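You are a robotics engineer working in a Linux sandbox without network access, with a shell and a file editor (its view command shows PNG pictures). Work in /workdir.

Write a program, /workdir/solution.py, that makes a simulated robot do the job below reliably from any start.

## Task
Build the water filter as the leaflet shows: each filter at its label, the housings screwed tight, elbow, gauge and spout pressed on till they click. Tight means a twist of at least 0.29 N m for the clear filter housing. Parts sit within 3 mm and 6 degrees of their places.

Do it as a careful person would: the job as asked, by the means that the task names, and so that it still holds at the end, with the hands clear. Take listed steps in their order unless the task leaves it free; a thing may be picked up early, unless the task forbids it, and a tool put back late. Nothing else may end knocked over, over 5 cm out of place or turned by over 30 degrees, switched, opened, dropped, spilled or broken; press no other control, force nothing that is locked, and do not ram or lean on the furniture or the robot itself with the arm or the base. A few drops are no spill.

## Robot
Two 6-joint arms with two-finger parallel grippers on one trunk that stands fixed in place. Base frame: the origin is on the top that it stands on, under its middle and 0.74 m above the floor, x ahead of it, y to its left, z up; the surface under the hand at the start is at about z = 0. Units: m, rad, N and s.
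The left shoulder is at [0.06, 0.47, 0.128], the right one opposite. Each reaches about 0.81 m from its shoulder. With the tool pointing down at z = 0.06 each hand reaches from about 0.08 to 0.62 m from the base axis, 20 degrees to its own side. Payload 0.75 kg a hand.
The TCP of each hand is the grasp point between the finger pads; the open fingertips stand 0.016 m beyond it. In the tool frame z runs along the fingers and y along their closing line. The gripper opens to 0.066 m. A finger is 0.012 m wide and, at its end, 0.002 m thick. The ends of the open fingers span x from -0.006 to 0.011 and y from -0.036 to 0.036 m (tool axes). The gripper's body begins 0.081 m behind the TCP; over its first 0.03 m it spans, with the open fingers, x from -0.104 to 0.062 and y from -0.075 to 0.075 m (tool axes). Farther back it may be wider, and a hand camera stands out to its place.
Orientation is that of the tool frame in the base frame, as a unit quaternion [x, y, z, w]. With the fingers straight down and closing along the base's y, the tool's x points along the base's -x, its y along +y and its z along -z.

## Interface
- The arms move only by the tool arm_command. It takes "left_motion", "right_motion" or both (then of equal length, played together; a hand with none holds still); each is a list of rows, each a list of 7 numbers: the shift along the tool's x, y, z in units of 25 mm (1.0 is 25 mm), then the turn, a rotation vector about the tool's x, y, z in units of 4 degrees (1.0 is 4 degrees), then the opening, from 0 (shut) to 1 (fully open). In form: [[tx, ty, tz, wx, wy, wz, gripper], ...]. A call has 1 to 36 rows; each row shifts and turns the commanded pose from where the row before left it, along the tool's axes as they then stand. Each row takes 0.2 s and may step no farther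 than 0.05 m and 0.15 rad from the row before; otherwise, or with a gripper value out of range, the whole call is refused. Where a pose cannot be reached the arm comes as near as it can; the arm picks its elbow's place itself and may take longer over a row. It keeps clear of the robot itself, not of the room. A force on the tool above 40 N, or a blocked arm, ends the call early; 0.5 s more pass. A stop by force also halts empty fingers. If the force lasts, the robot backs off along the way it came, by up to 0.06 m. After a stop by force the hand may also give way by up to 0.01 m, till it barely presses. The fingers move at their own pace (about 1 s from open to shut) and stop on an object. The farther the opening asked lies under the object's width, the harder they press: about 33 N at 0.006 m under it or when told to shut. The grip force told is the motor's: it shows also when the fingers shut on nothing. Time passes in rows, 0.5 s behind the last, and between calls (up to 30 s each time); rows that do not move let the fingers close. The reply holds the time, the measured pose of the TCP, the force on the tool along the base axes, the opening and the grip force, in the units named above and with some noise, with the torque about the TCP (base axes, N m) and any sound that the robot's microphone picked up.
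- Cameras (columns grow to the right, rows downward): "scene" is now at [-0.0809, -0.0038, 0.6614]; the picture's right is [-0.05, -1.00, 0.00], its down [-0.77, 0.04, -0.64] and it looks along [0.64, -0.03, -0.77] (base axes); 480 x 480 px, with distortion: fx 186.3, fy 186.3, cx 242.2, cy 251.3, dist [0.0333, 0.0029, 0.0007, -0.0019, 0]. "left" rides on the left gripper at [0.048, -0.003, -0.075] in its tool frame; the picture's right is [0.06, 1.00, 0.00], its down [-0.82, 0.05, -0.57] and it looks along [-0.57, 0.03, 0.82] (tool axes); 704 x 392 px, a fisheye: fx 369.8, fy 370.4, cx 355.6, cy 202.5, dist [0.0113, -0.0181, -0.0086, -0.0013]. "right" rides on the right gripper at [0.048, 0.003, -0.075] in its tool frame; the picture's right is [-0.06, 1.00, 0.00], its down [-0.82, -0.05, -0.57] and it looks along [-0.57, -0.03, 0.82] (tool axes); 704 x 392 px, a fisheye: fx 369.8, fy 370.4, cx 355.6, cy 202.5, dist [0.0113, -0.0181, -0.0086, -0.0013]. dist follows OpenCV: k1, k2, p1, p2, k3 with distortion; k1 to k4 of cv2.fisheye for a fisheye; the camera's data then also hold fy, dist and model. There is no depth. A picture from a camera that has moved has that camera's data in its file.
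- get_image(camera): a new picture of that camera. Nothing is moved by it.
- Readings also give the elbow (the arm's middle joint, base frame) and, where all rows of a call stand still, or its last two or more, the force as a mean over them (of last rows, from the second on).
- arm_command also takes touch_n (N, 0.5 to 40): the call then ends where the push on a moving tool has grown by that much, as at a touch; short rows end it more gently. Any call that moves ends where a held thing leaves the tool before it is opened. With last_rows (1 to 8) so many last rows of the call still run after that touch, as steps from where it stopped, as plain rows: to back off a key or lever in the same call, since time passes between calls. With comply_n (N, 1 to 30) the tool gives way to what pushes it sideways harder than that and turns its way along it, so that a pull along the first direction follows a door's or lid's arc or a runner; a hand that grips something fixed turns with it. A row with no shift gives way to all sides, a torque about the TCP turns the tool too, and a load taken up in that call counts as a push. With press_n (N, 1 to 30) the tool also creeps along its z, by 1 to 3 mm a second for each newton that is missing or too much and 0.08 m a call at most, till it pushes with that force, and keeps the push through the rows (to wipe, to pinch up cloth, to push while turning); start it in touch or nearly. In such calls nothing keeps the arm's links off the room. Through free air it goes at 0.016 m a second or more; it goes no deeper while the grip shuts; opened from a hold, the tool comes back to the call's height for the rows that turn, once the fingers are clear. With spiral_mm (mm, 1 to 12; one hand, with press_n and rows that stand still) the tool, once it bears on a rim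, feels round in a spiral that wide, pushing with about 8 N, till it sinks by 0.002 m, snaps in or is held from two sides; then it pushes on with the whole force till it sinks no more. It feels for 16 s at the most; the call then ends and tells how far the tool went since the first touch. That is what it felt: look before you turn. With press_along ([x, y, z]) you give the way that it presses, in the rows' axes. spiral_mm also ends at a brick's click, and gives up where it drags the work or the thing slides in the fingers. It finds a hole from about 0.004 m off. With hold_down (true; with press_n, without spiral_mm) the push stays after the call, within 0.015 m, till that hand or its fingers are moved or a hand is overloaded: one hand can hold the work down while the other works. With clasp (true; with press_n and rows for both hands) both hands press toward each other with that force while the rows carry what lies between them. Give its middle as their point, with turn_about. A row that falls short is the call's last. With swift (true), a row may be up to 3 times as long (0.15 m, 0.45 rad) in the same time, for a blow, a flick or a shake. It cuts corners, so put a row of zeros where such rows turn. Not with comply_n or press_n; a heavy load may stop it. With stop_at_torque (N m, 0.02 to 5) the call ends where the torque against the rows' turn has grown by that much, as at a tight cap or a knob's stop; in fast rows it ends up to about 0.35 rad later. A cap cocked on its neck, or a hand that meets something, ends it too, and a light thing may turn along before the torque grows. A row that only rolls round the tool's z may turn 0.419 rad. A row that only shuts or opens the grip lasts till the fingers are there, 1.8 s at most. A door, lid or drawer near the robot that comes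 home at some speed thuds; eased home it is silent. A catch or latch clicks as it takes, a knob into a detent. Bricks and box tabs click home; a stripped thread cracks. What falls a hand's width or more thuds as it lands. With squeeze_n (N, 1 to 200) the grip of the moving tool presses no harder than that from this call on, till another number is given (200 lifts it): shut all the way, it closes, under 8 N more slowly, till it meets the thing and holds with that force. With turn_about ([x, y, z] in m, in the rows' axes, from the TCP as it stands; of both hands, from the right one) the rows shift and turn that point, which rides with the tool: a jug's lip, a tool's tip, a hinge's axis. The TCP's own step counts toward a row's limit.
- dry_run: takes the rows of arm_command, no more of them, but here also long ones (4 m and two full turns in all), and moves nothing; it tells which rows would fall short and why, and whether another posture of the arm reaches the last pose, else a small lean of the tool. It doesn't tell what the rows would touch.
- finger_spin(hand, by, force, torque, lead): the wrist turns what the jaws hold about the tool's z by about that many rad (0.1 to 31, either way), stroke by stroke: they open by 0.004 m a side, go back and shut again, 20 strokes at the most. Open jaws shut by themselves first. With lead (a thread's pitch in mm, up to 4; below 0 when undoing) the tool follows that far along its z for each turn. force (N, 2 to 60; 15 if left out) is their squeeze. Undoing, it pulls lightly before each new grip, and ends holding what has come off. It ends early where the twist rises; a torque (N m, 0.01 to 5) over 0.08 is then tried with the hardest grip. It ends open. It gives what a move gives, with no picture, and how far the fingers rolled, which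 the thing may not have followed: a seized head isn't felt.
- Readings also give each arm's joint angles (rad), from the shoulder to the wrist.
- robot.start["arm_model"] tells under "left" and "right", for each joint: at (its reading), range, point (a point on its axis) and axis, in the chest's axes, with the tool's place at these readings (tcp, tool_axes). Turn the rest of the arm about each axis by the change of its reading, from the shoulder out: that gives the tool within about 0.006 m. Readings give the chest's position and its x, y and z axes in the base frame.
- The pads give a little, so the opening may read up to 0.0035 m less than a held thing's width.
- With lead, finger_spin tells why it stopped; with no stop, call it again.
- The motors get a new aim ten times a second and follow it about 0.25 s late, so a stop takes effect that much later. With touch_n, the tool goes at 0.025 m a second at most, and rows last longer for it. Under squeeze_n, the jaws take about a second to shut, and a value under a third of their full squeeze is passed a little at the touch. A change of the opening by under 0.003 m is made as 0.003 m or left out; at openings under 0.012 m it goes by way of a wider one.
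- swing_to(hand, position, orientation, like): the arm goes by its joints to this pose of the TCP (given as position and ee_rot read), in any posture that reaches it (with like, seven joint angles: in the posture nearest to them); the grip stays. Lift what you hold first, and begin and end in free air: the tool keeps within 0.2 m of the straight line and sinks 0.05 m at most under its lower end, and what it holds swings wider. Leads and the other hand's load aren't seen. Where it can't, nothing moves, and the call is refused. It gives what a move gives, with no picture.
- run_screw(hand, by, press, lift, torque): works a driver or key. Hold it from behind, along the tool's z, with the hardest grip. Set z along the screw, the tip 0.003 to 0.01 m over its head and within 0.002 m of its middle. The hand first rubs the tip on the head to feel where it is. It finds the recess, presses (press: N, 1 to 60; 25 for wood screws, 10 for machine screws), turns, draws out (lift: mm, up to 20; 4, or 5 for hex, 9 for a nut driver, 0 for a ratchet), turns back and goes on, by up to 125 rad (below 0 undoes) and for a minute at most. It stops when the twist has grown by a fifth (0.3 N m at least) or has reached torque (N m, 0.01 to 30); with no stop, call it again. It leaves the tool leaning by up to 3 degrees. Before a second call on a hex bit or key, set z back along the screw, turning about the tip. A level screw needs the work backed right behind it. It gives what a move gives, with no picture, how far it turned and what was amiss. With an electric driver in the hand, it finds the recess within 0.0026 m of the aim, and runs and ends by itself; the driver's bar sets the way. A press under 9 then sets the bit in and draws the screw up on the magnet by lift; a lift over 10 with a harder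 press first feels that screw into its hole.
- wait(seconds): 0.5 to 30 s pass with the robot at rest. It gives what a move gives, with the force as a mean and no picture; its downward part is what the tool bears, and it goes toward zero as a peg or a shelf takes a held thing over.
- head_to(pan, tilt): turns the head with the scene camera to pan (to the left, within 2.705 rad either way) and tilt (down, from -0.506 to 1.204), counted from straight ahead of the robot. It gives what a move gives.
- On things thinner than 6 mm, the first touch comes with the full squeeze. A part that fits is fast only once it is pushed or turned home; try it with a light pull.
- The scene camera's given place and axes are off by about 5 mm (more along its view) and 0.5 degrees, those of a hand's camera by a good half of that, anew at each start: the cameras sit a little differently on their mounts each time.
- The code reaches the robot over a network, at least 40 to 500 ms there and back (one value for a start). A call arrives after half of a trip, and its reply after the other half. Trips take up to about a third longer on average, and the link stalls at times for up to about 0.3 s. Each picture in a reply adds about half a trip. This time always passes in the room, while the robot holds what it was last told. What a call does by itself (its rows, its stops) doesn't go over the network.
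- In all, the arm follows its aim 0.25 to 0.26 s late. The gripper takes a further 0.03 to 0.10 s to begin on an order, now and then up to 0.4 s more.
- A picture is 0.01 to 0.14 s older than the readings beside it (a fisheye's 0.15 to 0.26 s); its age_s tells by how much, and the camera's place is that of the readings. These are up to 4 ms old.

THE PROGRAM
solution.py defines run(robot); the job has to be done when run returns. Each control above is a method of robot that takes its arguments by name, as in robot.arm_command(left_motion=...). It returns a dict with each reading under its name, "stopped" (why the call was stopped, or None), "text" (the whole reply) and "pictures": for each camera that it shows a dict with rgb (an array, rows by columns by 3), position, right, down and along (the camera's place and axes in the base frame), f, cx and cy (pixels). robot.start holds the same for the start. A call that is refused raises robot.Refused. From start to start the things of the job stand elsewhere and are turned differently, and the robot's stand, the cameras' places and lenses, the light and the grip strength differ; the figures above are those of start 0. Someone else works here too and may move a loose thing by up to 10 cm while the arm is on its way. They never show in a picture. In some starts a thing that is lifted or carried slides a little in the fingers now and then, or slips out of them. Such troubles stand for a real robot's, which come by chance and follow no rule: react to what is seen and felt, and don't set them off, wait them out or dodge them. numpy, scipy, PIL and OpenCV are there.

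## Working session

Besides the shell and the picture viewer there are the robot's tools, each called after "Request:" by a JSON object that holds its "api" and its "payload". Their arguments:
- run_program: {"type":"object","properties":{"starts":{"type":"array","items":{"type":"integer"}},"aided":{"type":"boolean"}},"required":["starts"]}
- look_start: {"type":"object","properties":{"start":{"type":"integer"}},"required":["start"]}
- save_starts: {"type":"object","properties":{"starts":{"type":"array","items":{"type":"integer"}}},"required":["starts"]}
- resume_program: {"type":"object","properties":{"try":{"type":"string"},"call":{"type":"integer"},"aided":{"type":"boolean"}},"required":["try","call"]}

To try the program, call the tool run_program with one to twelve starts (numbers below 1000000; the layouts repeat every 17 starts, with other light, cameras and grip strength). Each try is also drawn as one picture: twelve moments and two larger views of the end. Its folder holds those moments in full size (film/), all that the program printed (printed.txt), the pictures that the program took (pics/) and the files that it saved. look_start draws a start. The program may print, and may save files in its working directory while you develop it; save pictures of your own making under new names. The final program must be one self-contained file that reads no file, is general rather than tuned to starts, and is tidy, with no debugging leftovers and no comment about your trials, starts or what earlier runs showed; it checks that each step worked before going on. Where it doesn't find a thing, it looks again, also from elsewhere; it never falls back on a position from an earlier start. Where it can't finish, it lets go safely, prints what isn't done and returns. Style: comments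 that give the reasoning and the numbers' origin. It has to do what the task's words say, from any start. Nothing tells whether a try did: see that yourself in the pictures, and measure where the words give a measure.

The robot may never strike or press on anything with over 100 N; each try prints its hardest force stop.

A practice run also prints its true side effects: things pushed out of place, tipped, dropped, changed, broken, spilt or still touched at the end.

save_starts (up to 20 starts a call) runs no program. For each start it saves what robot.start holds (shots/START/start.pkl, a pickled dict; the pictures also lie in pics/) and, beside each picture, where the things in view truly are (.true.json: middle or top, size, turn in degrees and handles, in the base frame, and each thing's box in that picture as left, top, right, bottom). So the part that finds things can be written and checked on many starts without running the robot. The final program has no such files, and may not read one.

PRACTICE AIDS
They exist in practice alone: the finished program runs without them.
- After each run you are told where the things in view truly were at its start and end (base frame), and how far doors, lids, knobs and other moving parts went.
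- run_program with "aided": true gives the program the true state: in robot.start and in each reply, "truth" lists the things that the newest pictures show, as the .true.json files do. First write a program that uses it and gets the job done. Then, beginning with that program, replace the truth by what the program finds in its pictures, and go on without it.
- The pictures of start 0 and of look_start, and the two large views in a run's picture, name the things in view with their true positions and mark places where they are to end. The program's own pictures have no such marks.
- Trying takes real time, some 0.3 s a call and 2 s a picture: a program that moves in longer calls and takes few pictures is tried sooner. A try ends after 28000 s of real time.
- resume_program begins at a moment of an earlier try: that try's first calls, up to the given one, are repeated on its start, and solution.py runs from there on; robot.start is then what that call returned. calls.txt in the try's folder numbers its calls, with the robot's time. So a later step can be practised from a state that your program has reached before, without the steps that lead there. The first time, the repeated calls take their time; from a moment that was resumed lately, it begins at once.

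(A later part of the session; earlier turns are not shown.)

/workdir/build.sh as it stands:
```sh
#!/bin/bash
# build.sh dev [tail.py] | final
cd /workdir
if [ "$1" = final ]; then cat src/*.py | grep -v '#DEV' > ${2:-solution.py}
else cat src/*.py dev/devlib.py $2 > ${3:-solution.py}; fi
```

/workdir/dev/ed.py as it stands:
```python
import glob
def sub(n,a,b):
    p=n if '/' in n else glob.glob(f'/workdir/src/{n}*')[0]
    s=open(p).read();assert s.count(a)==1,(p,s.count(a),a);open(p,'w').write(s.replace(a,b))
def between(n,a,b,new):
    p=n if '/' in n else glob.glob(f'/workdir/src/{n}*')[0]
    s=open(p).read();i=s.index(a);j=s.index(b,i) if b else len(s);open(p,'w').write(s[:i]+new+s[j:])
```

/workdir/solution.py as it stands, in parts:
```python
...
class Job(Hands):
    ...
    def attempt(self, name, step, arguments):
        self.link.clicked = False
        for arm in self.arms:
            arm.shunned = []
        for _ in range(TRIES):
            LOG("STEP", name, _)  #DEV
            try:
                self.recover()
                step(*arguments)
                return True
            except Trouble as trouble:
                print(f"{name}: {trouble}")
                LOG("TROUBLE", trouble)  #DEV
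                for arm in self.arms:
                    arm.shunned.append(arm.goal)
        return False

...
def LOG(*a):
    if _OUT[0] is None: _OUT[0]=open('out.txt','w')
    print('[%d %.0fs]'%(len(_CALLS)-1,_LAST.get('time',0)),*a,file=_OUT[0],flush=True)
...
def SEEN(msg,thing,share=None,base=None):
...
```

```bash
cd /workdir && cat src/25_vision.py | grep -v '#DEV'
```

```text
# ------------------------------------------------------------------ vision
# Things are found by laying their outlines over the pictures: score() tries many poses
# roughly, fit() draws one of them onto the edges to a fraction of a pixel.

class View:
    """A picture, with the true pose of its camera."""

    def __init__(self, picture, pose, fingers=()):
        self.pose = pose
        self.focal = np.float32([picture["f"], picture["fy"]])
        self.centre = np.float32([picture["cx"], picture["cy"]])
        self.dist, self.fisheye = np.float32(picture["dist"]), picture["model"] == "fisheye"
        # The offset keeps the grain of nearly black pixels from counting as contrast.
        self.colour = cv2.GaussianBlur(picture["rgb"].astype(np.float32), (0, 0), 0.7) + 12
        self.log = np.log(self.colour)
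        self.clear = np.zeros(self.colour.shape[:2], np.uint8)
        self.clear[1:-1, 1:-1] = 1
        self.clear = cv2.erode(self.without(fingers).clear, np.ones((5, 5), np.uint8))
        self.screens = []                              # solids of the other arm at that time

    def without(self, hulls):
        """This view, less what lies behind these sets of points."""
        view = copy.copy(self)
        view.clear = self.clear.copy()
        for points in hulls:
            cv2.fillConvexPoly(view.clear, cv2.convexHull(self.project(points).astype(np.int32)), 0)
        return view

    def at(self, pose):
        view = copy.copy(self)
        view.pose = pose
        return view

    def project(self, points):
        return self.pixels(*np.moveaxis((points - self.pose[:3, 3]) @ self.pose[:3, :3], -1, 0))

    def pixels(self, x, y, z):
        k = self.dist
        if self.fisheye:
            off = np.sqrt(x * x + y * y) + 1e-9
            angle = np.arctan2(off, z)
            s = np.minimum(angle, 1.2) ** 2
            gain = angle * (1 + s * (k[0] + s * (k[1] + s * (k[2] + s * k[3])))) / off
            x, y = x * gain, y * gain
        else:
            x, y = np.clip([x, y] / np.maximum(z, 1e-3), -3, 3)
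            s = x * x + y * y
            gain = 1 + s * (k[0] + s * (k[1] + s * k[4]))
            x, y = (x * gain + 2 * k[2] * x * y + k[3] * (s + 2 * x * x),
                    y * gain + 2 * k[3] * x * y + k[2] * (s + 2 * y * y))
        return np.stack([x * self.focal[0] + self.centre[0], y * self.focal[1] + self.centre[1]], -1)


def sample(image, pixels):
    return cv2.remap(image, np.float32(pixels), None, cv2.INTER_LINEAR, None, cv2.BORDER_REPLICATE)


def outline(edges, poses):
    """For a thing at these poses in a camera's frame: the outline's points, its outward normals,
    its tangents (each coordinate x poses x samples), and which samples are outline at all."""
    edges, poses = np.float32(edges), np.float32(poses)
    turned = np.moveaxis(poses[:, :3, :3], 1, 0)
    centre = turned @ edges[:, 0:3].T + poses[:, :3, 3].T[..., None]
    along, outward = turned @ edges[:, 3:6].T, turned @ edges[:, 6:9].T
    back = along * (centre * along).sum(0) - centre
    span = np.sqrt((back * back).sum(0)) + 1e-6
    back /= span
    side = along[[1, 2, 0]] * back[[2, 0, 1]] - along[[2, 0, 1]] * back[[1, 2, 0]]
    sine = np.minimum(edges[:, 9] / span, 1)
    normal = back * sine + side * np.copysign(np.sqrt(1 - sine ** 2), (side * outward).sum(0) + 1e-6)
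    shows = ((normal * outward).sum(0) > edges[:, 10]) & (sine < 0.8)
    return centre + normal * edges[:, 9], normal, along, shows


def score(edges, poses, views, blur):
    """From -1 to 1: how well the contrasts across the outline, probed blur metres to either
    side, are those expected. Contrast along an edge counts against it."""
    if len(poses) > 1000:
        return np.concatenate([score(edges, poses[k:k + 1000], views, blur)
                               for k in range(0, len(poses), 1000)])
    contrast, unsigned = np.float32(edges[:, 11:]), ~edges[:, 11:].any(1)
    total, count = 0, 0.15 * len(edges)
    for view in views:
        point, normal, along, shows = outline(edges, inverse(view.pose) @ poses)
        at = view.pixels(*point)
        out, on = view.pixels(*point + blur * normal) - at, view.pixels(*point + blur * along) - at
        step = sample(view.log, at - out) - sample(view.log, at + out)
        answer = np.einsum("psc,sc->ps", step, contrast)
        if unsigned.any():
            drift = sample(view.log, at - on) - sample(view.log, at + on)
            answer = np.where(unsigned, (np.abs(step) - np.abs(drift)) @ np.float32(LIGHT), answer)
        shows &= sample(view.clear, at) > 0
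        total = total + (np.clip(answer / 0.25, -1, 1) * shows).sum(1)
        count = count + shows.sum(1)
    return total / count


def best_poses(edges, poses, views, blur, count=1):
    """The best few poses. Of very many, most are first weeded out with a part of the edges."""
    if len(poses) > 1500:
        some = edges[np.linspace(0, len(edges) - 1, min(40, len(edges))).astype(int)]
        poses = poses[np.argsort(-score(some, poses, views, blur))[:600]]
    return poses[np.argsort(-score(edges, poses, views, blur))[:count]]


def distinct(poses, apart, count, points=((0, 0, 0),)):
    """The first few poses that put some of these points so far from where earlier ones put them."""
    chosen = []
    while len(poses) and len(chosen) < count:
        chosen.append(poses[0])
        places = apply(poses, points)
        poses = poses[norm(places - places[0]).max(1) > apart]
    return chosen


def in_sight(points, eye, solids):
    """Which of the points no solid hides from the eye."""
    shares = np.r_[0.008, 0.014, 0.022, 0.035, np.arange(0.05, 0.9, 0.04)]
    rays = points[..., None, :] + (eye - points)[..., None, :] * shares[:, None]
    return distance(rays, solids, 0.0).min(-1) > -1 * MM


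def off_stem(kind, pose, view):
    """The spout's shiny stem is full of edges, which a neck laid over it would take for its own."""
    return view.without([apply(pose, skin([post(8, 0, 170)]))]) if kind is SPOUT else view


def visible_edges(thing, view, others):
    """The samples of the thing's outline that this view should show."""
    edges = thing.kind.edges
    point, normal, _, shows = outline(edges, (inverse(view.pose) @ thing.pose)[None])
    pixels, core = view.pixels(*point), len(thing.kind.core)
    shows = shows[0] & (sample(view.clear, pixels)[0] > 0)
    shows[core:] &= sample(off_stem(thing.kind, thing.pose, view).clear, pixels)[0, core:] > 0
    screens = view.screens + [solid for other in others if other is not thing
                              for solid in other.solids(opaque=True)]
    if not thing.kind.round:
        screens = screens + thing.solids(opaque=True)
    beside = apply(view.pose, (point + 1.2 * MM * normal)[:, 0, shows].T)
    return edges[shows][in_sight(beside, view.pose[:3, 3], screens)]


def find_edges(edges, pose, view, reach):
    """Look up to reach pixels across the outline for the picture's edge. Gives the outline's
    points and normals, its pixels per metre, the edge's offset in pixels, and where one is."""
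    point, normal, along, _ = outline(edges, (inverse(view.pose) @ pose)[None])
    at = view.pixels(*point)[0]
    out = (view.pixels(*point + MM * normal)[0] - at) / MM
    on = unit(view.pixels(*point + MM * along)[0] - at)[:, None]
    steps = np.arange(-reach - 2, reach + 2.1, 0.5)
    line = at[:, None] + unit(out)[:, None] * steps[:, None]
    colour = sum(sample(view.colour, line + k * on) for k in (-1.2, 0, 1.2)) / 3
    slope = norm(colour[:, 5:-3] - colour[:, 3:-5])
    agrees = np.einsum("psc,pc->ps", np.log(colour[:, 1:-7] / colour[:, 7:-1]), edges[:, 11:])
    agrees[~edges[:, 11:].any(1)] = 1
    before, here, after = slope[:, :-2], slope[:, 1:-1], slope[:, 2:]
    steps = steps[5:-5]
    merit = (((here >= before) & (here > after) & (here > 4)) * np.sqrt(here)
             * np.clip(0.5 + agrees[:, 1:-1] / 0.15, 0.25, 1) / (1 + (steps / reach) ** 2))
    best = np.arange(len(edges)), merit.argmax(1)
    bend = np.minimum(before[best] - 2 * here[best] + after[best], -1e-6)
    offset = steps[best[1]] + 0.25 * np.clip((before[best] - after[best]) / bend, -1, 1)
    return (apply(view.pose, point[:, 0].T), normal[:, 0].T @ view.pose[:3, :3].T, norm(out),
            offset, merit[best] > 0)


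def spread(across, height, lean, yaw):
    """How far a pose may be off (mm and degrees), as standard deviations in the base's axes."""
    return np.array([across * MM, across * MM, height * MM, lean * DEG, lean * DEG, yaw * DEG])


def nudge(pose, change):
    """Shift a pose, and turn it about its own origin, along the base's axes."""
    change = np.asarray(change)
    moved = shift(*np.moveaxis(pose[:3, 3] + change[..., :3], -1, 0))
    moved[..., :3, :3] = Rotation.from_rotvec(change[..., 3:]).as_matrix() @ pose[:3, :3]
    return moved


def difference(pose, start):
    """The nudge that takes start to pose."""
    return np.r_[(pose - start)[:3, 3], to_vector(pose @ inverse(start))[3:]]


def nearest(poses, pose, loose):
    return min(poses, key=lambda other: norm(difference(pose, other) / loose), default=pose)


SCATTER = np.random.default_rng(0).normal(size=(360, 6))


def home_in(edges, pose, views, loose, blurs):
    """A better pose within about loose of this one. Round by round, the best poses are
    scattered less widely and scored more sharply."""
    pivot, poses = np.eye(4), pose[None]
    for blur in blurs:
        changes = np.array_split(SCATTER * loose * (blur / blurs[0]) ** 1.5, len(poses))
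        poses = np.concatenate([poses] + [nudge(pose @ pivot, change) @ inverse(pivot)
                                          for pose, change in zip(poses, changes)])
        pivot, poses = shift(*edges[:, :3].mean(0)), best_poses(edges, poses, views, blur * MM, 5)
    return poses[0]


def best_turn(kind, pose, views):
    """The turn about its own axis in which a thing that isn't round matches best."""
    turns = pose @ turn("z", np.arange(0, 360, 3) * DEG)
    views = [off_stem(kind, pose, view) for view in views]
    return best_poses(kind.edges[len(kind.core):], turns, views, (3 if kind is SPOUT else 1.5) * MM)[0]


# share: how much of the visible outline lies on an edge; evidence: how many samples do, less half
# of all (clutter gives up to that); covariance: of the pose; cameras: their poses after the fit.
Fit = collections.namedtuple("Fit", "share evidence covariance cameras")


def fit(subjects, views, others, reaches, eye=spread(1, 0.5, 0.1, 0.1)):
    """Move things onto their edges. subjects: (thing, expected pose, how far it may be off).
    The first camera is taken as right; the others may be off by eye. Gives the first thing's Fit."""
    things, expected, loose = zip(*subjects)
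    views = [view.at(view.pose) for view in views]
    bodies = [*things, *views]
    stiffness = np.concatenate([*loose, eye / 1000] + [eye] * (len(views) - 1)) ** -2.0
    moved = np.concatenate([difference(thing.pose, pose) for thing, pose in zip(things, expected)]
                           + [np.zeros(6)] * len(views))
    sights = [(t, v, visible_edges(thing, view, others))
              for t, thing in enumerate(things) for v, view in enumerate(views, len(things))]
    sights = [sight for sight in sights if len(sight[2])]
    count = sum(len(edges) for t, _, edges in sights if t == 0)
    if not count:
        return Fit(0.0, 0.0, np.diag(loose[0] ** 2), [view.pose for view in views])
    for reach in reaches:
        blocks = []
        for t, v, edges in sights:
            point, normal, scale, offset, found = find_edges(edges, bodies[t].pose, bodies[v], reach)
            block = np.zeros((len(edges), len(moved)))
            for index, sign in ((t, 1), (v, -1)):
                lever = np.cross(point - bodies[index].pose[:3, 3], normal)
                block[:, 6 * index:6 * index + 6] = sign * scale[:, None] * np.c_[normal, lever]
            blocks.append((block, offset, found))
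        slopes, offset, found = (np.concatenate(column) for column in zip(*blocks))
        change = np.zeros(len(moved))
        for width in np.geomspace(reach, max(reach / 5, 0.7), 5):      # outliers fade out
            weight = found / (1 + ((offset - slopes @ change) / width) ** 2) ** 2
            firmness = slopes.T @ (slopes * weight[:, None]) + np.diag(stiffness)
            change = np.linalg.solve(firmness, slopes.T @ (weight * offset) - stiffness * moved)
        moved += change
        for body, step in zip(bodies, change.reshape(-1, 6)):
            body.pose = nudge(body.pose, step)
    on_edge = (found & (np.abs(offset - slopes @ change) < 1.2))[:count].sum()
    return Fit(on_edge / (count + 4), on_edge - count / 2, inverse(firmness)[:6, :6],
               [view.pose for view in views])
```

```bash
cd /workdir && cat src/30_arm.py src/40_room.py | grep -v '#DEV'
```

```text
# ------------------------------------------------------------------ arms

ROW_UNITS = np.repeat([25 * MM, 4 * DEG], 3)
HAND_SKIN = np.vstack([skin(HAND[:2], 14 * MM), skin(HAND[2:], 24 * MM)])


class Trouble(Exception):
    """Something didn't go as planned; the step is tried again from how things then stand."""


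class Link:
    """The robot, with its latest readings and whether a fitting has clicked (and not popped off)."""

    def __init__(self, robot):
        self.robot = robot
        self.state = dict(robot.start)
        self.clicked = False

    def call(self, name, **arguments):
        try:
            reply = getattr(self.robot, name)(**arguments)
        except self.robot.Refused as refusal:
            raise Trouble(f"a call was refused: {refusal}") from refusal
        self.state.update(reply)
        for line in reply["text"].splitlines():
            for sound in re.findall("snap|click|pop", line) if line.startswith("heard") else ():
                self.clicked = sound != "pop"
        return reply


def camera_pose(picture):
    pose = shift(*picture["position"])
    axes = np.array([picture["right"], picture["down"], picture["along"]]).T
    pose[:3, :3] = Rotation.from_matrix(axes).as_matrix()
    return pose


def rows_for(step):
    """A step of the tool as one row, or as several where one may not go that far."""
    vector = np.round(to_vector(step), 7)
    if norm(vector[:3]) < 0.049 and norm(vector[3:]) < (0.148 if vector[:5].any() else 0.415):
        return [vector / ROW_UNITS]
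    half = from_vector(vector / 2)
    return rows_for(half) + rows_for(inverse(half) @ step)


class Arm:
    """One arm: its kinematics, their calibration, the room it takes and its basic moves.

    Joints: waist, shoulder, elbow, forearm roll, wrist pitch, wrist roll, the rolls counted
    as on the right arm. Poses given to and by an Arm are true ones, not the motors' readings.
    errors: 6 joint offsets, the shoulder's shift and turn, the camera's shift and turn.
    """

    STIFFNESS = np.array([65, 215, 410, 52, 75, 9.0])  # N m / rad, measured against a fixed grip

    def __init__(self, link, side):
        self.link, self.side = link, side
        model = link.state["arm_model"][side]
        real = [0, 1, 3, 4, 5, 6]                      # the third joint listed cannot move
        points = np.array(model["point"]) + link.state["chest position"]
        way = model["axis"][0][2]
        self.real, self.sign = real, np.array([way, 1, 1, way, 1, way])
        self.ends = np.array(model["range"])[real] + [0.06, -0.06]
        self.shoulder = points[1]
        self.upper = norm(points[3] - points[1])
        self.fore = norm(points[5] - points[3])
        self.hand = norm(np.array(model["tcp"]) - model["point"][5])
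        waist = way * model["at"][0]
        out = (points[3] - points[1]) @ [np.cos(waist), np.sin(waist), 0]
        self.crook = np.arctan2(out, points[3, 2] - points[1, 2]) - model["at"][1]
        # Plans keep short of the joints' ends, of a straight elbow and of where the wrist flips.
        self.limits = self.ends + [0.04, -0.04]
        self.limits[2:5] = [self.crook + 0.4, 2.6], [-2.4, 2.4], [0.3, 2.1]
        tool = self.chain(np.array(model["at"])[real] * self.sign)[-1]
        self.mount = inverse(tool) @ camera_pose(link.state["pictures"][side])
        self.errors = np.zeros(18)
        self.gap = OPEN                                # as commanded
        self.slack = np.zeros(6)                       # command less reading less sag
        self.held, self.hold, self.grip = None, None, None   # what, its pose in the tool, how
        self.goal, self.shunned = self.q, []           # postures: the latest, and troublesome ones

    # ---- kinematics

    def chain(self, q):
        """Poses of elbow, wrist and tool as the motors would read them."""
        q = np.moveaxis(q, -1, 0)
        elbow = (shift(*self.shoulder) @ turn("z", q[0]) @ turn("y", q[1] + self.crook)
                 @ shift(z=self.upper))
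        wrist = elbow @ turn("y", q[2] - self.crook) @ shift(z=self.fore)
        tool = wrist @ turn("z", q[3]) @ turn("y", q[4]) @ turn("z", q[5]) @ shift(z=self.hand)
        return elbow, wrist, tool

    def unchain(self, tool, least_bend=0.0):
        """Inverse of chain, elbow up. A pose out of reach is drawn in at the same height."""
        x, y, z = np.moveaxis(tool[..., :3, 3] - self.hand * tool[..., :3, 2] - self.shoulder, -1, 0)
        squares, product = self.upper ** 2 + self.fore ** 2, 2 * self.upper * self.fore
        bend = np.arccos(np.clip((x * x + y * y + z * z - squares) / product, -1, np.cos(least_bend)))
        span = np.sqrt(squares + product * np.cos(bend))
        waist = np.arctan2(y, x)
        lean = (np.arccos(np.minimum(z / span, 1))
                - np.arctan2(self.fore * np.sin(bend), self.upper + self.fore * np.cos(bend)))
        rest = turn("y", -lean - bend) @ turn("z", -waist) @ tool
        return np.stack([waist, lean - self.crook, bend + self.crook,
                         np.arctan2(rest[..., 1, 2], rest[..., 0, 2]),
                         np.arccos(np.clip(rest[..., 2, 2], -1, 1)),
                         np.arctan2(rest[..., 2, 1], -rest[..., 2, 0])], -1)

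    def root(self):
        return shift(*self.shoulder) @ from_vector(self.errors[6:12]) @ shift(*-self.shoulder)

    def tool_at(self, q):
        return self.root() @ self.chain(q + self.errors[:6])[-1]

    def eye(self):
        """The camera's pose in the tool's frame."""
        return shift(*self.errors[12:15]) @ self.mount @ from_vector(np.r_[0, 0, 0, self.errors[15:]])

    def joints_near(self, tool):
        """Joint readings that put the tool as near to that pose as it comes. They keep 7 mm short
        of a straight elbow: a command may be 3 mm off, and an elbow that passes through stays there."""
        return np.clip(self.unchain(inverse(self.root()) @ tool, 0.3) - self.errors[:6], *self.ends.T)

    def joints_for(self, tool):
        """Joint readings that put the tool there; NaN where no plan should count on it."""
        q = self.joints_near(tool)
        allowed = ((q > self.limits[:, 0]) & (q < self.limits[:, 1])).all(-1, keepdims=True)
        return np.where(allowed, q, np.nan)

    # ---- readings

    def reading(self, name):
        return np.array(self.link.state[f"{self.side}_{name}"])

    @property
    def q(self):
        """Joint angles; the position reading has finer steps than the angles, so it is used."""
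        tool = self.chain(self.reading("joint angles")[self.real] * self.sign)[-1]
        tool[:3, 3] = self.reading("position")
        return self.unchain(tool)

    @property
    def tool(self):
        return self.tool_at(self.q)

    def support(self):
        """How hard something bears the hand up. The shoulder's torque tells it to 3 N; the force
        reading as a whole has more of the joints' friction in it, as a shorter lever would."""
        lever = self.reading("position") - self.shoulder
        torque = np.cross(lever, self.reading("wrist_force")) + self.reading("moment")
        return torque @ unit(np.cross(lever, UP)) / max(norm(lever[:2]), 0.45)

    # ---- the room it takes

    def bones(self, q):
        """Shoulder, elbow and wrist points."""
        elbow, wrist, _ = (self.root() @ pose for pose in self.chain(q + self.errors[:6]))
        return self.shoulder + 0 * elbow[..., :3, 3], elbow[..., :3, 3], wrist[..., :3, 3]

    def solids(self, q=None):
        q = self.q if q is None else q
        tool, (shoulder, elbow, wrist) = self.tool_at(q), np.array(self.bones(q)) / MM
        half = self.reading("finger_gap") / 2 / MM
        fingers = [box(x, side * (half + np.array(y)), z) for side in (1, -1) for x, y, z in
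                   (((-10, 14), (0, 9), (-10, 14)), ((-25, 27), (3, 23), (-74, -10)))]
        return ([(tool @ pose, size) for pose, size in HAND + fingers]
                + [rod(shoulder, elbow, 50), rod(elbow, wrist, 40)])

    def burdened(self, q=None):
        """Its solids, and those of what it holds."""
        q = self.q if q is None else q
        load = self.held.kind.solids if self.held else []
        return self.solids(q) + [(self.tool_at(q) @ self.hold @ pose, size) for pose, size in load]

    def sees(self, thing, place):
        """Whether a part on the base is well within its camera's picture, and near enough to measure."""
        ends = lattice(*place[:2, None], PLATE * MM + np.array([0, thing.kind.height]))
        x, y, z = apply(inverse(self.tool @ self.eye()), ends).T
        return ((np.hypot(x, y) < 0.6 * z) & (z < 0.42)).any()

    def clearance(self, q, solids, gap=None, load=True):
        """Least distance from arm, hand and load to the solids, for each joint vector."""
        gap = self.reading("finger_gap") if gap is None else gap
        points = np.vstack([finger(1, gap), finger(-1, gap), HAND_SKIN])
        allowance = 0.6 * np.maximum(points[:, 2], 0)  # fingertips are meant to come close
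        if load and self.held:
            points = np.vstack([points, apply(self.hold, self.held.kind.skin)])
            allowance = np.pad(allowance, (0, len(points) - len(allowance)))
        shoulder, elbow, wrist = self.bones(q)
        links = np.concatenate([np.linspace((shoulder + elbow) / 2, elbow, 4, axis=-2),
                                np.linspace(elbow, wrist, 10, axis=-2)], -2)
        return np.minimum((distance(apply(self.tool_at(q), points), solids, 0.04) + allowance).min(-1),
                          distance(links, solids, 0.08).min(-1) - 0.04)

    # ---- moves

    def sag(self, q):
        """Command less reading in the middle of the dead band: gravity bends the servos."""
        sag = np.zeros(np.shape(q))
        sag[..., 1] = -0.036 * norm(self.chain(q)[1][..., :2, 3] - self.shoulder[:2])
        sag[..., 2] = -0.007
        return sag

    def dead_band(self):
        """How far a joint's command must lead before friction lets it move (rad): a little
        under what small steps to and fro show, so as never to overshoot."""
        return np.array([0.002, -0.72 * self.sag(self.q)[1], 0.005, 0.0023, 0.0026, 0.0024])

    def give(self, q, point):
        """How far the command must lead for each newton that the arm pushes down at a point."""
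        moved = self.tool_at(q + 1e-5 * np.eye(6)) @ inverse(self.tool_at(q))
        return (point[2] - apply(moved, [point])[:, 0, 2]) / 1e-5 / self.STIFFNESS

    def bearing_down(self, q, point, force):
        """The command with which the arm at q pushes straight down, against its own friction."""
        return q + [0, 0.01, 0.002, 0, 0, 0] + force * self.give(q, point)

    def send(self, rows, **options):
        rows = [[*map(float, row), self.gap / OPEN] for row in rows]
        for first in range(0, len(rows), 36):
            stopped = self.link.call("arm_command", **{self.side + "_motion": rows[first:first + 36]},
                                     **options)["stopped"]
            if self.held:
                self.held.pose = self.tool @ self.hold
            if stopped:
                self.slack = np.zeros(6)
                if "spiral_mm" not in options or "left the tool" in stopped:
                    raise Trouble(f"the {self.side} arm {stopped}")

    def play(self, aims, rest=0, **options):
        """One row for each joint vector in aims, then rows at rest."""
        aims = np.vstack([self.q + self.slack, aims])
        if np.isnan(aims).any():
            raise Trouble(f"out of the {self.side} arm's reach")
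        poses = self.chain(aims + self.sag(aims))[-1]
        rows = [row for step in inverse(poses[:-1]) @ poses[1:] for row in rows_for(step)]
        self.send(rows + [np.zeros(6)] * rest, **options)
        self.slack = aims[-1] - self.q

    def follow(self, path, rest=0):
        """Run through joint vectors in free air, leading each joint by its dead band. What
        the joints fall short beyond that, the next move makes up."""
        band, slack, aims = self.dead_band(), self.slack, []
        steps = np.diff(np.vstack([self.q, path]), axis=0)
        for q, step in zip(path, steps):
            slack = np.clip(slack + band * step / 0.001, -band, band)
            aims.append(q + slack)
        self.play(aims, rest)
        self.slack = np.where(np.abs(steps[-1]) > 0.01, slack, np.clip(self.slack, -band, band))

    def line(self, tool, step=15 * MM, rest=0):
        """Straight move of the tool, so far a row; it is drawn in where the reach ends."""
        start = self.tool
        way = to_vector(inverse(start) @ tool)
        count = int(max(norm(way[:3]) / step, norm(way[3:]) / 0.1)) + 1
        poses = np.array([blend(start, tool, (k + 1) / count) for k in range(count)])
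        self.follow(self.joints_near(poses), rest)

    def creep(self, tool, point=PAD, across=1 * MM, height=1.5 * MM, step=np.inf, firm=7):
        """Correct until a point of the tool's frame is where that pose puts it, sinking by at
        most step at a time, or until something bears the hand up with firm newtons.
        Gives how far above its goal the point has stayed."""
        goal = apply(tool, [point])[0]
        for left in range(12, -1, -1):
            miss = apply(self.tool, [point])[0] - goal
            if self.support() > firm:
                self.ease()
                break
            # Each correction lands about 0.5 mm off, so the later ones are judged more mildly.
            mild = 1 + max(7 - left, 0) / 7
            if not left or (abs(miss[2]) < mild * height and norm(miss[:2]) < mild * across):
                break
            aside = miss[:2] * (norm(miss[:2]) < across)
            self.line(shift(*aside, max(miss[2] - step, 0)) @ tool, 4 * MM)
        return miss[2]

    def ease(self):
        """Take back, bit by bit, the part of the command that only presses."""
        for _ in range(4):
            if self.support() > 4:
                self.play([self.q + self.slack - 0.6 * self.support() * self.give(self.q, self.tool[:3, 3])])

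    def feel_for_hole(self):
        """Rub what rests on an edge round in a spiral, till it sinks."""
        self.send(np.zeros((3, 6)), spiral_mm=3, press_n=5, press_along=(-self.tool[2, :3]).tolist())
        self.slack = self.bearing_down(self.q, self.tool[:3, 3], self.support() / 2) - self.q
        self.ease()

    def arc(self, centre, angle):
        """Joint vectors that turn the tool about an upright axis, starting where it is."""
        tool = self.tool
        rolling = tool[2, 2] < -np.cos(4 * DEG) and norm(tool[:2, 3] - centre[:2]) < 3 * MM
        angles = np.linspace(0, angle, int(abs(angle) / (0.25 if rolling else 0.125)) + 2)
        if rolling:
            return np.clip(self.q - np.outer(angles, np.eye(6)[5]), *self.ends.T)
        return self.joints_near(shift(*centre) @ turn("z", angles) @ shift(*-centre) @ tool)

    def twist(self):
        """The torque against a clockwise turn: the lesser of what is read about the vertical and
        of what the wrist's roll, the joint with the least friction, makes of it."""
        moment, axis = self.reading("moment"), self.chain(self.q)[-1][:3, 2]
        return min(moment[2], moment @ axis / axis[2])

    def jaws(self, gap, **options):
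        self.gap = gap
        self.play([self.q + self.slack], **options)
        return float(self.reading("finger_gap"))


# ------------------------------------------------------------------ ways through the room
# Choices are made by cost: about 1 for a mild drawback, infinite for the impossible.

# The table, the wall behind it, the scene camera's pole with its foot, and the robot's body behind that.
FURNITURE = [box((-200, 750), (-900, 900), (-100, 0)), box((745, 900), (-900, 900), (0, 900)),
             post(62, 0, 35), post(38, 0, 700), box((-250, -10), (-70, 70), (0, 700))]
TALLEST = 200                                          # mm: the spout in its tray
CEILING, RUNG = 0.43, 0.012                            # how high a hand may climb, and in what steps
SWERVES = shift(*np.vstack([np.zeros(3)] + [AROUND[::3, :3, 0] * way * MM for way in (8, 16)]).T)
# Bulges of a way across, in waist, shoulder and elbow: they lead round the pole and the other arm.
DETOURS = sorted(lattice((0, -0.25, 0.25, -0.5, 0.5), (0, -0.3), (0, 0.4), [0], [0], [0]), key=norm)
SLIDE = 24 * MM                                        # how far a load may slide down in the fingers
AIM = 22 * DEG                                         # from the tool's z, just over the fingertips


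class Room:
    """What is known to stand where, and how the arms get about between it."""

    def __init__(self, robot):
        self.link = Link(robot)
        self.arms = [Arm(self.link, side) for side in ("left", "right")]
        self.things = []
        self.unseen = [box((185, 750), (-600, 600), (0, TALLEST))]    # taken as full till looked at

    def other(self, arm):
        return self.arms[arm is self.arms[0]]

    def holder(self, thing):
        return next((arm for arm in self.arms if arm.held is thing), None)

    def solids(self, *without):
        held = [arm.held for arm in self.arms]
        return FURNITURE + self.unseen + [
            solid for thing in self.things if thing not in (*without, *held) for solid in thing.solids()]

    def effort(self, arm, q):
        """The cost of postures: a long way there, a twisted or straight wrist, a straight elbow,
        or having given trouble before."""
        cost = (0.2 * np.abs(q - arm.q).max(-1) + 0.4 * np.abs(q[..., 3])
                + 3 * np.maximum(0.6 - q[..., 4], 0) + 8 * np.maximum(0.6 + arm.crook - q[..., 2], 0)
                + sum(2 * (np.abs(q - bad).max(-1) < 0.4) for bad in arm.shunned))
        unfolded = norm((arm.bones(q)[2] - arm.shoulder)[..., :2]) > 0.15
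        return np.where(unfolded, cost, np.inf)

    def crowd(self, cost, arm, postures, solids, gap=None, least=4 * MM, ample=15 * MM):
        """Add to each cost what the tightest of its postures costs."""
        room = np.where(np.isfinite(cost), ample, 0)
        for q in postures:
            room[np.isnan(q[..., 0])] = 0
            left = room > least
            if left.any():
                room[left] = np.minimum(room[left], arm.clearance(q[left], solids, gap, load=False))
        return np.where(room > least, cost + 3 * ((ample - room) / (ample - least)) ** 2, np.inf)

    @staticmethod
    def climb(arm, q, solids, gap):
        """Postures from q upward as far as is free, and the room at each. Where something is
        overhead, or the end of the reach draws the hand toward something, it swerves."""
        path, room, tool = [q], [arm.clearance(q, solids, gap)], arm.tool_at(q)
        enough = min(room[0], 12 * MM) - 0.5 * MM
        for height in np.arange(tool[2, 3] + RUNG, CEILING, RUNG):
            tool[:3, 3] = *arm.tool_at(path[-1])[:2, 3], height
            choices = np.clip(arm.joints_near(SWERVES @ tool), path[-1] - 0.2, path[-1] + 0.2)
            free = arm.clearance(choices[:1], solids, gap)
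            if free[0] < enough:
                free = np.minimum(arm.clearance(choices, solids, gap), enough + 3 * MM)
            if free.max() < min(3 * MM, room[0] - MM):     # going up or down is that exact
                break
            path.append(choices[free.argmax()])
            room.append(free.max())
        return np.array(path), np.array(room)

    def route(self, arm, goal):
        """Rows of joint angles: up, across as low as is clear, and down; or None."""
        solids, gap = self.solids() + self.other(arm).burdened(), None if arm.held else OPEN
        (up, up_room), (down, down_room) = (self.climb(arm, q, solids, gap) for q in (arm.q, goal))
        heights = [arm.tool_at(leg)[:, 2, 3] for leg in (up, down)]
        levels = [*np.arange(min(heights[0][0], heights[1][0]), CEILING, 3 * RUNG), CEILING]
        for detour, slide in itertools.product(DETOURS, (SLIDE, 0) if arm.held else (0,)):
            for level in levels[::-4][::-1] if detour.any() else levels:
                i, j = (np.abs(leg - level).argmin() for leg in heights)
                count = int((np.abs(up[i] - down[j]) + 2 * np.abs(detour)) @ [40, 30, 25, 12, 12, 6]) + 2
                across = np.linspace(up[i], down[j], count)
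                across = np.clip(across + np.outer(np.sin(np.linspace(0, np.pi, count)), detour), *arm.ends.T)
                room = arm.clearance(across, solids, gap)
                if slide:
                    load = apply(shift(z=-slide) @ arm.tool_at(across) @ arm.hold, arm.held.kind.skin)
                    room = np.minimum(room, distance(load, solids).min(1) + 12 * MM)
                # 15 mm are wanted, and nearer the ends what can be gained from the room there.
                gain = (2 * np.arange(count) - 1) * MM
                if (room >= np.minimum(np.minimum(room[0] + gain, room[-1] + gain[::-1]), 15 * MM)).all():
                    return self.pace(arm, np.vstack([up[:i], across, down[:j][::-1]]),
                                     np.r_[up_room[:i], room, down_room[:j][::-1]])
        return None

    @staticmethod
    def pace(arm, path, room):
        """Cut a path into rows: within a row's limits, and the shorter the less room there is."""
        tools = arm.tool_at(path)
        steps = np.array([to_vector(step) for step in inverse(tools[:-1]) @ tools[1:]])
        speed = np.clip(np.minimum(room[:-1], room[1:]) / 0.03, 0.35, 1)
        rows = np.max([norm(steps[:, :3]) / 0.038 / speed, norm(steps[:, 3:]) / 0.125,
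                       np.abs(np.diff(path, axis=0)).max(1) / 0.16], 0)
        rows = np.r_[0, np.cumsum(rows + 1e-9)]
        ticks = np.linspace(0, rows[-1], int(rows[-1]) + 2)[1:]
        return np.transpose([np.interp(ticks, rows, joint) for joint in path.T])

    def go(self, arm, goal, rest=2):
        """Move to a posture; the rest at the end outlasts the age of the next picture."""
        path, arm.goal = self.route(arm, goal), goal
        if path is None:
            self.park(self.other(arm))
            path = self.route(arm, goal)
        self.travel(arm, path, rest)

    @staticmethod
    def travel(arm, path, rest):
        if path is None:
            raise Trouble(f"no clear way for the {arm.side} arm")
        arm.follow(path, rest)
        if norm((arm.tool - arm.tool_at(path[-1]))[:3, 3]) > 0.02:
            raise Trouble(f"the {arm.side} arm fell short")

    def park(self, arm):
        """Straight ahead of its shoulder and over everything, out of the scene camera's way."""
        goal = arm.joints_near(pinch((300, arm.shoulder[1] / MM, 280), 0, 0))
        if np.abs(goal - arm.q).max() > 0.1:
            self.travel(arm, self.route(arm, goal), 0)

    def make_room(self, arm, postures):
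        if arm.clearance(np.array(postures), self.other(arm).burdened(), OPEN).min() < 20 * MM:
            self.park(self.other(arm))

    def face(self, arm, marks, span, elevation, azimuths=range(360), roll=0, subject=None, coming=(),
             elsewhere=False):
        """Point a hand's camera at some marks, from as near to the given span and directions (degrees)
        as can be, clear of the other arm in its coming postures. Gives whether it could."""
        choices = lattice(range(0, 360, 20), (20, 32, 44, 56, 68, 78), (1, 1.25, 1.6))
        around, down, farther = choices.T
        eyes = (shift(*np.mean(marks, 0)) @ turn("z", around * DEG) @ turn("y", (90 + down) * DEG)
                @ shift(z=-span * farther))
        q = arm.joints_for(eyes @ turn("z", roll * DEG) @ turn("y", AIM) @ shift(*-arm.eye()[:3, 3]))
        cost = self.effort(arm, q) + 5 * (farther - 1) + np.abs(down - elevation) / 15
        cost += np.abs(wrap((around[:, None] - azimuths) * DEG)).min(1) / (25 * DEG)
        if elsewhere:
            cost += 8 * (eyes[:, :3, 2] @ unit(np.mean(marks, 0) - (arm.tool @ arm.eye())[:3, 3])) ** 4
        cost = self.crowd(cost, arm, [q], self.solids(), OPEN, 16 * MM, 30 * MM)
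        other = self.other(arm)
        cost = self.crowd(cost, arm, [q], sum(map(other.burdened, coming), other.burdened()), OPEN, 25 * MM, 39 * MM)
        left = np.argsort(cost)[:80]
        screens = [solid for thing in self.things if thing is not subject for solid in thing.solids()]
        screens += [solid for posture in list(coming) or [other.q] for solid in other.solids(posture)]
        sight = in_sight(np.array(marks), eyes[left, None, :3, 3], screens).mean(1)
        cost[left] += 10 * (1 - sight)
        for best in sorted(left, key=cost.item)[:6]:
            path = self.route(arm, q[best]) if np.isfinite(cost[best]) else None
            if path is not None:
                arm.gap, arm.goal = OPEN, q[best]
                self.travel(arm, path, 2)
                return True
        return False
```

```bash
cd /workdir && python3 - <<'E'
exec(open('dev/ed.py').read())
sub('60','''            except Trouble as trouble:
                print(f"{name}: {trouble}")
''','''            except (Trouble, ValueError, cv2.error) as trouble:     # a fit on an empty view breaks down
                print(f"{name}: {trouble}")
                LOG(traceback.format_exc() * (not isinstance(trouble, Trouble)))  #DEV
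''')
E
./build.sh final && python3 -m py_compile solution.py && grep -c "LOG\|SEEN\|DEV" solution.py; python3 dev/undef.py solution.py | grep UNDEF; wc -l solution.py; awk 'length>118' solution.py | head; cp solution.py /workdir/dev/final_v1.py
```

```text
0
2025 solution.py
```

Request:
{"api": "run_program", "payload": {"starts": [100,101,102,103,104,105]}}

```text
start 100: the program ran to its end; ended at 1104 s after 787 calls; force stops 0; side effects: none; picture: runs/032_start100/film.png
truly, at the start (base frame, m): filter base middle [0.304, -0.028, 0.034], turned 2.0 degrees; sealing ring middle [0.27, 0.297, 0.014], turned -88.0 degrees; white sediment filter middle [0.407, -0.241, 0.054], turned -143.0 degrees; sealing ring middle [0.359, 0.3, 0.014], turned -88.0 degrees; black carbon filter middle [0.468, -0.267, 0.054], turned -90.0 degrees; sealing ring middle [0.449, 0.303, 0.014], turned -88.0 degrees; orange resin filter middle [0.288, -0.267, 0.054], turned -90.0 degrees; clear filter housing middle [0.266, 0.393, 0.065], turned -88.0 degrees; clear filter housing middle [0.356, 0.396, 0.065], turned -88.0 degrees; clear filter housing middle [0.446, 0.399, 0.065], turned -88.0 degrees; inlet elbow middle [0.283, -0.359, 0.022], turned -90.0 degrees; pressure gauge middle [0.348, -0.36, 0.022], turned -90.0 degrees; swan neck spout middle [0.475, -0.365, 0.098], turned 90.0 degrees; grey tray middle [0.378, -0.315, 0.01], turned -90.0 degrees; grey tray middle [0.358, 0.348, 0.007], turned -88.0 degrees; water filter leaflet middle [0.623, 0.015, 0.133], turned -90.0 degrees
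truly, at the end (base frame, m): filter base middle [0.304, -0.028, 0.034], turned 2.0 degrees; sealing ring middle [0.303, -0.016, 0.036], turned -116.0 degrees; white sediment filter middle [0.213, -0.019, 0.102], turned -126.0 degrees; sealing ring middle [0.214, -0.018, 0.036], turned 112.0 degrees; black carbon filter middle [0.303, -0.016, 0.102], turned -58.0 degrees; sealing ring middle [0.393, -0.012, 0.036], turned -173.0 degrees; orange resin filter middle [0.394, -0.012, 0.102], turned -178.0 degrees; clear filter housing middle [0.303, -0.016, 0.099], turned 118.0 degrees; clear filter housing middle [0.214, -0.019, 0.099], turned -46.0 degrees; clear filter housing middle [0.393, -0.012, 0.099], turned -47.0 degrees; inlet elbow middle [0.125, -0.004, 0.052], turned 2.0 degrees; pressure gauge middle [0.135, -0.053, 0.052], turned 2.0 degrees; swan neck spout middle [0.474, -0.042, 0.129], turned 2.0 degrees; grey tray middle [0.359, 0.347, 0.007], turned -88.0 degrees; grey tray middle [0.377, -0.315, 0.01], turned -90.0 degrees; folded teal t-shirt middle [0.184, 0.771, 0.03], turned -89.0 degrees
The water filter is built.

start 101: the program ran to its end; ended at 1217 s after 706 calls; force stops 0; side effects: none; picture: runs/032_start101/film.png
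truly, at the start (base frame, m): filter base middle [0.287, 0.018, 0.034], turned -28.0 degrees; sealing ring middle [0.254, 0.301, 0.014], turned -95.0 degrees; white sediment filter middle [0.339, -0.311, 0.054], turned -7.0 degrees; sealing ring middle [0.343, 0.292, 0.014], turned -95.0 degrees; black carbon filter middle [0.463, -0.277, 0.054], turned -85.0 degrees; sealing ring middle [0.433, 0.284, 0.014], turned -95.0 degrees; orange resin filter middle [0.292, -0.192, 0.05], turned -137.0 degrees; clear filter housing middle [0.263, 0.396, 0.065], turned -95.0 degrees; clear filter housing middle [0.352, 0.388, 0.065], turned -95.0 degrees; clear filter housing middle [0.442, 0.379, 0.065], turned -95.0 degrees; inlet elbow middle [0.286, -0.385, 0.022], turned -85.0 degrees; pressure gauge middle [0.351, -0.38, 0.022], turned -85.0 degrees; swan neck spout middle [0.479, -0.374, 0.098], turned 95.0 degrees; grey tray middle [0.348, 0.34, 0.007], turned -95.0 degrees; grey tray middle [0.377, -0.333, 0.01], turned -85.0 degrees; water filter leaflet middle [0.618, 0.021, 0.133], turned -89.0 degrees
truly, at the end (base frame, m): filter base middle [0.287, 0.019, 0.034], turned -28.0 degrees; sealing ring middle [0.293, 0.029, 0.036], turned -107.0 degrees; white sediment filter middle [0.214, 0.072, 0.102], turned -50.0 degrees; sealing ring middle [0.213, 0.072, 0.036], turned 128.0 degrees; black carbon filter middle [0.293, 0.029, 0.102], turned -39.0 degrees; sealing ring middle [0.372, -0.012, 0.036], turned 163.0 degrees; orange resin filter middle [0.372, -0.013, 0.102], turned -89.0 degrees; clear filter housing middle [0.293, 0.03, 0.099], turned -130.0 degrees; clear filter housing middle [0.214, 0.072, 0.099], turned -113.0 degrees; clear filter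 housing middle [0.372, -0.012, 0.099], turned -160.0 degrees; inlet elbow middle [0.165, -0.064, 0.009], turned -70.0 degrees; pressure gauge middle [0.351, -0.38, 0.022], turned -85.0 degrees; swan neck spout middle [0.479, -0.374, 0.098], turned 95.0 degrees; grey tray middle [0.346, 0.338, 0.007], turned -95.0 degrees; grey tray middle [0.377, -0.333, 0.01], turned -85.0 degrees; folded teal t-shirt middle [0.183, 0.771, 0.03], turned -89.0 degrees
elbow: the elbow isn't where it should be
elbow: the elbow isn't where it should be
elbow: the elbow wasn't found
elbow: the elbow isn't where it should be
elbow: the elbow wasn't found
elbow: the elbow isn't where it should be
elbow: the elbow isn't where it should be
elbow: the elbow wasn't found
elbow: the elbow isn't where it should be
elbow: the elbow wasn't found
Not done: elbow, gauge, spout

start 102: the program ran to its end; ended at 1395 s after 858 calls; force stops 1, the hardest at 40 N; side effects: none; picture: runs/032_start102/film.png
truly, at the start (base frame, m): filter base middle [0.282, -0.078, 0.034], turned -145.0 degrees; sealing ring middle [0.284, 0.254, 0.014], turned -90.0 degrees; white sediment filter middle [0.384, -0.339, 0.054], turned -82.0 degrees; sealing ring middle [0.374, 0.254, 0.014], turned -90.0 degrees; black carbon filter middle [0.473, -0.326, 0.054], turned -82.0 degrees; sealing ring middle [0.464, 0.253, 0.014], turned -90.0 degrees; orange resin filter middle [0.309, -0.343, 0.054], turned -122.0 degrees; clear filter housing middle [0.285, 0.35, 0.065], turned -90.0 degrees; clear filter housing middle [0.375, 0.35, 0.065], turned -90.0 degrees; clear filter housing middle [0.465, 0.349, 0.065], turned -90.0 degrees; inlet elbow middle [0.303, -0.444, 0.022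], turned -82.0 degrees; pressure gauge middle [0.368, -0.435, 0.022], turned -82.0 degrees; swan neck spout middle [0.494, -0.422, 0.098], turned 98.0 degrees; grey tray middle [0.375, 0.302, 0.007], turned -90.0 degrees; water filter leaflet middle [0.623, -0.035, 0.133], turned -90.0 degrees; grey tray middle [0.391, -0.387, 0.01], turned -82.0 degrees
truly, at the end (base frame, m): filter base middle [0.282, -0.078, 0.034], turned -145.0 degrees; sealing ring middle [0.215, -0.138, 0.036], turned 166.0 degrees; white sediment filter middle [0.363, -0.037, 0.102], turned -135.0 degrees; sealing ring middle [0.363, -0.037, 0.036], turned 140.0 degrees; black carbon filter middle [0.289, -0.087, 0.102], turned -31.0 degrees; sealing ring middle [0.29, -0.088, 0.036], turned 137.0 degrees; orange resin filter middle [0.215, -0.139, 0.102], turned -96.0 degrees; clear filter housing middle [0.215, -0.139, 0.099], turned 89.0 degrees; clear filter housing middle [0.363, -0.036, 0.099], turned -60.0 degrees; clear filter housing middle [0.289, -0.087, 0.099], turned 13.0 degrees; inlet elbow middle [0.446, -0.001, 0.052], turned -146.0 degrees; pressure gauge middle [0.411, 0.035, 0.052], turned -146.0 degrees; swan neck spout middle [0.13, -0.158, 0.129], turned -145.0 degrees; grey tray middle [0.389, -0.386, 0.01], turned -82.0 degrees; grey tray middle [0.376, 0.3, 0.007], turned -90.0 degrees; folded teal t-shirt middle [0.184, 0.721, 0.03], turned -89.0 degrees
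spout: the right arm stopped in row 4 (right hand): the force on the tool passed its limit at 40 N (the readings are from after the stop); the commanded pose is now the measured one
The water filter is built.

start 103: the program ran to its end; ended at 1208 s after 734 calls; force stops 0; side effects: none; picture: runs/032_start103/film.png
truly, at the start (base frame, m): filter base middle [0.343, 0.017, 0.034], turned -69.0 degrees; sealing ring middle [0.288, 0.307, 0.014], turned -90.0 degrees; white sediment filter middle [0.387, -0.282, 0.054], turned -90.0 degrees; sealing ring middle [0.378, 0.307, 0.014], turned -90.0 degrees; black carbon filter middle [0.477, -0.282, 0.054], turned -90.0 degrees; sealing ring middle [0.468, 0.307, 0.014], turned -90.0 degrees; orange resin filter middle [0.326, -0.251, 0.054], turned 155.0 degrees; clear filter housing middle [0.288, 0.403, 0.065], turned -90.0 degrees; clear filter housing middle [0.378, 0.403, 0.065], turned -90.0 degrees; clear filter housing middle [0.468, 0.403, 0.065], turned -90.0 degrees; inlet elbow middle [0.291, -0.373, 0.022], turned -90.0 degrees; pressure gauge middle [0.356, -0.375, 0.022], turned -90.0 degrees; swan neck spout middle [0.483, -0.38, 0.098], turned 90.0 degrees; grey tray middle [0.378, 0.355, 0.007], turned -90.0 degrees; water filter leaflet middle [0.591, 0.009, 0.133], turned -90.0 degrees; grey tray middle [0.386, -0.33, 0.01], turned -90.0 degrees
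truly, at the end (base frame, m): filter base middle [0.343, 0.018, 0.034], turned -69.0 degrees; sealing ring middle [0.354, 0.022, 0.036], turned -141.0 degrees; white sediment filter middle [0.322, 0.107, 0.102], turned -115.0 degrees; sealing ring middle [0.322, 0.107, 0.036], turned -133.0 degrees; black carbon filter middle [0.354, 0.021, 0.102], turned -86.0 degrees; sealing ring middle [0.386, -0.062, 0.036], turned 0.0 degrees; orange resin filter middle [0.385, -0.063, 0.102], turned 177.0 degrees; clear filter housing middle [0.386, -0.062, 0.099], turned -134.0 degrees; clear filter housing middle [0.322, 0.106, 0.099], turned -61.0 degrees; clear filter housing middle [0.354, 0.022, 0.099], turned -165.0 degrees; inlet elbow middle [0.308, 0.195, 0.052], turned -69.0 degrees; pressure gauge middle [0.264, 0.17, 0.052], turned -69.0 degrees; swan neck spout middle [0.384, -0.148, 0.129], turned -70.0 degrees; grey tray middle [0.378, 0.355, 0.007], turned -90.0 degrees; grey tray middle [0.385, -0.331, 0.01], turned -91.0 degrees; folded teal t-shirt middle [0.183, 0.771, 0.03], turned -89.0 degrees
The water filter is built.

start 104: the program ran to its end; ended at 1118 s after 761 calls; force stops 0; side effects: none; picture: runs/032_start104/film.png
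truly, at the start (base frame, m): filter base middle [0.295, -0.054, 0.034], turned -13.0 degrees; sealing ring middle [0.254, 0.307, 0.014], turned -94.0 degrees; white sediment filter middle [0.363, -0.263, 0.054], turned 51.0 degrees; sealing ring middle [0.344, 0.3, 0.014], turned -94.0 degrees; black carbon filter middle [0.475, -0.281, 0.054], turned -89.0 degrees; sealing ring middle [0.434, 0.293, 0.014], turned -94.0 degrees; orange resin filter middle [0.283, -0.266, 0.054], turned 48.0 degrees; clear filter housing middle [0.262, 0.402, 0.065], turned -94.0 degrees; clear filter housing middle [0.351, 0.395, 0.065], turned -94.0 degrees; clear filter housing middle [0.441, 0.388, 0.065], turned -94.0 degrees; inlet elbow middle [0.291, -0.376, 0.022], turned -89.0 degrees; pressure gauge middle [0.356, -0.376, 0.022], turned -89.0 degrees; swan neck spout middle [0.483, -0.379, 0.098], turned 91.0 degrees; grey tray middle [0.385, -0.33, 0.01], turned -89.0 degrees; water filter leaflet middle [0.624, 0.016, 0.133], turned -90.0 degrees; grey tray middle [0.348, 0.348, 0.007], turned -94.0 degrees
truly, at the end (base frame, m): filter base middle [0.294, -0.063, 0.034], turned -15.0 degrees; sealing ring middle [0.297, -0.051, 0.036], turned -138.0 degrees; white sediment filter middle [0.211, -0.027, 0.102], turned 66.0 degrees; sealing ring middle [0.21, -0.028, 0.036], turned -121.0 degrees; black carbon filter middle [0.297, -0.051, 0.102], turned -60.0 degrees; sealing ring middle [0.384, -0.075, 0.036], turned 128.0 degrees; orange resin filter middle [0.383, -0.075, 0.102], turned 125.0 degrees; clear filter housing middle [0.297, -0.052, 0.099], turned 94.0 degrees; clear filter housing middle [0.21, -0.028, 0.099], turned -70.0 degrees; clear filter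 housing middle [0.384, -0.076, 0.099], turned 36.0 degrees; inlet elbow middle [0.13, 0.013, 0.052], turned -16.0 degrees; pressure gauge middle [0.124, -0.037, 0.052], turned -15.0 degrees; swan neck spout middle [0.451, -0.128, 0.129], turned -17.0 degrees; grey tray middle [0.348, 0.347, 0.007], turned -94.0 degrees; grey tray middle [0.384, -0.331, 0.01], turned -90.0 degrees; folded teal t-shirt middle [0.184, 0.771, 0.03], turned -89.0 degrees
spout: the right arm fell short
The water filter is built.

start 105: the program ran to its end; ended at 1289 s after 821 calls; force stops 0; side effects: none; picture: runs/032_start105/film.png
truly, at the start (base frame, m): filter base middle [0.307, -0.036, 0.034], turned -91.0 degrees; sealing ring middle [0.215, 0.251, 0.014], turned -91.0 degrees; white sediment filter middle [0.358, -0.384, 0.054], turned 99.0 degrees; sealing ring middle [0.305, 0.25, 0.014], turned -91.0 degrees; black carbon filter middle [0.417, -0.328, 0.054], turned -87.0 degrees; sealing ring middle [0.395, 0.249, 0.014], turned -91.0 degrees; orange resin filter middle [0.27, -0.324, 0.054], turned -73.0 degrees; clear filter housing middle [0.217, 0.347, 0.065], turned -91.0 degrees; clear filter housing middle [0.307, 0.346, 0.065], turned -91.0 degrees; clear filter housing middle [0.397, 0.345, 0.065], turned -91.0 degrees; inlet elbow middle [0.237, -0.431, 0.022], turned -87.0 degrees; pressure gauge middle [0.302, -0.428, 0.022], turned -87.0 degrees; swan neck spout middle [0.43, -0.426, 0.098], turned 93.0 degrees; grey tray middle [0.33, -0.381, 0.01], turned -87.0 degrees; grey tray middle [0.306, 0.298, 0.007], turned -91.0 degrees; water filter leaflet middle [0.567, 0.005, 0.133], turned -91.0 degrees
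truly, at the end (base frame, m): filter base middle [0.307, -0.036, 0.034], turned -91.0 degrees; sealing ring middle [0.319, -0.036, 0.036], turned -164.0 degrees; white sediment filter middle [0.32, 0.053, 0.102], turned 143.0 degrees; sealing ring middle [0.321, 0.053, 0.036], turned 176.0 degrees; black carbon filter middle [0.319, -0.035, 0.102], turned -59.0 degrees; sealing ring middle [0.318, -0.125, 0.036], turned 148.0 degrees; orange resin filter middle [0.317, -0.127, 0.102], turned -47.0 degrees; clear filter housing middle [0.319, -0.036, 0.099], turned 153.0 degrees; clear filter housing middle [0.321, 0.054, 0.099], turned -53.0 degrees; clear filter housing middle [0.318, -0.126, 0.099], turned 168.0 degrees; inlet elbow middle [0.34, 0.142, 0.052], turned -92.0 degrees; pressure gauge middle [0.29, 0.134, 0.052], turned -92.0 degrees; swan neck spout middle [0.284, -0.206, 0.129], turned -91.0 degrees; grey tray middle [0.329, -0.381, 0.01], turned -87.0 degrees; grey tray middle [0.305, 0.295, 0.007], turned -90.0 degrees; folded teal t-shirt middle [0.134, 0.721, 0.03], turned -89.0 degrees
gauge: the gauge isn't where it should be
The water filter is built.
```

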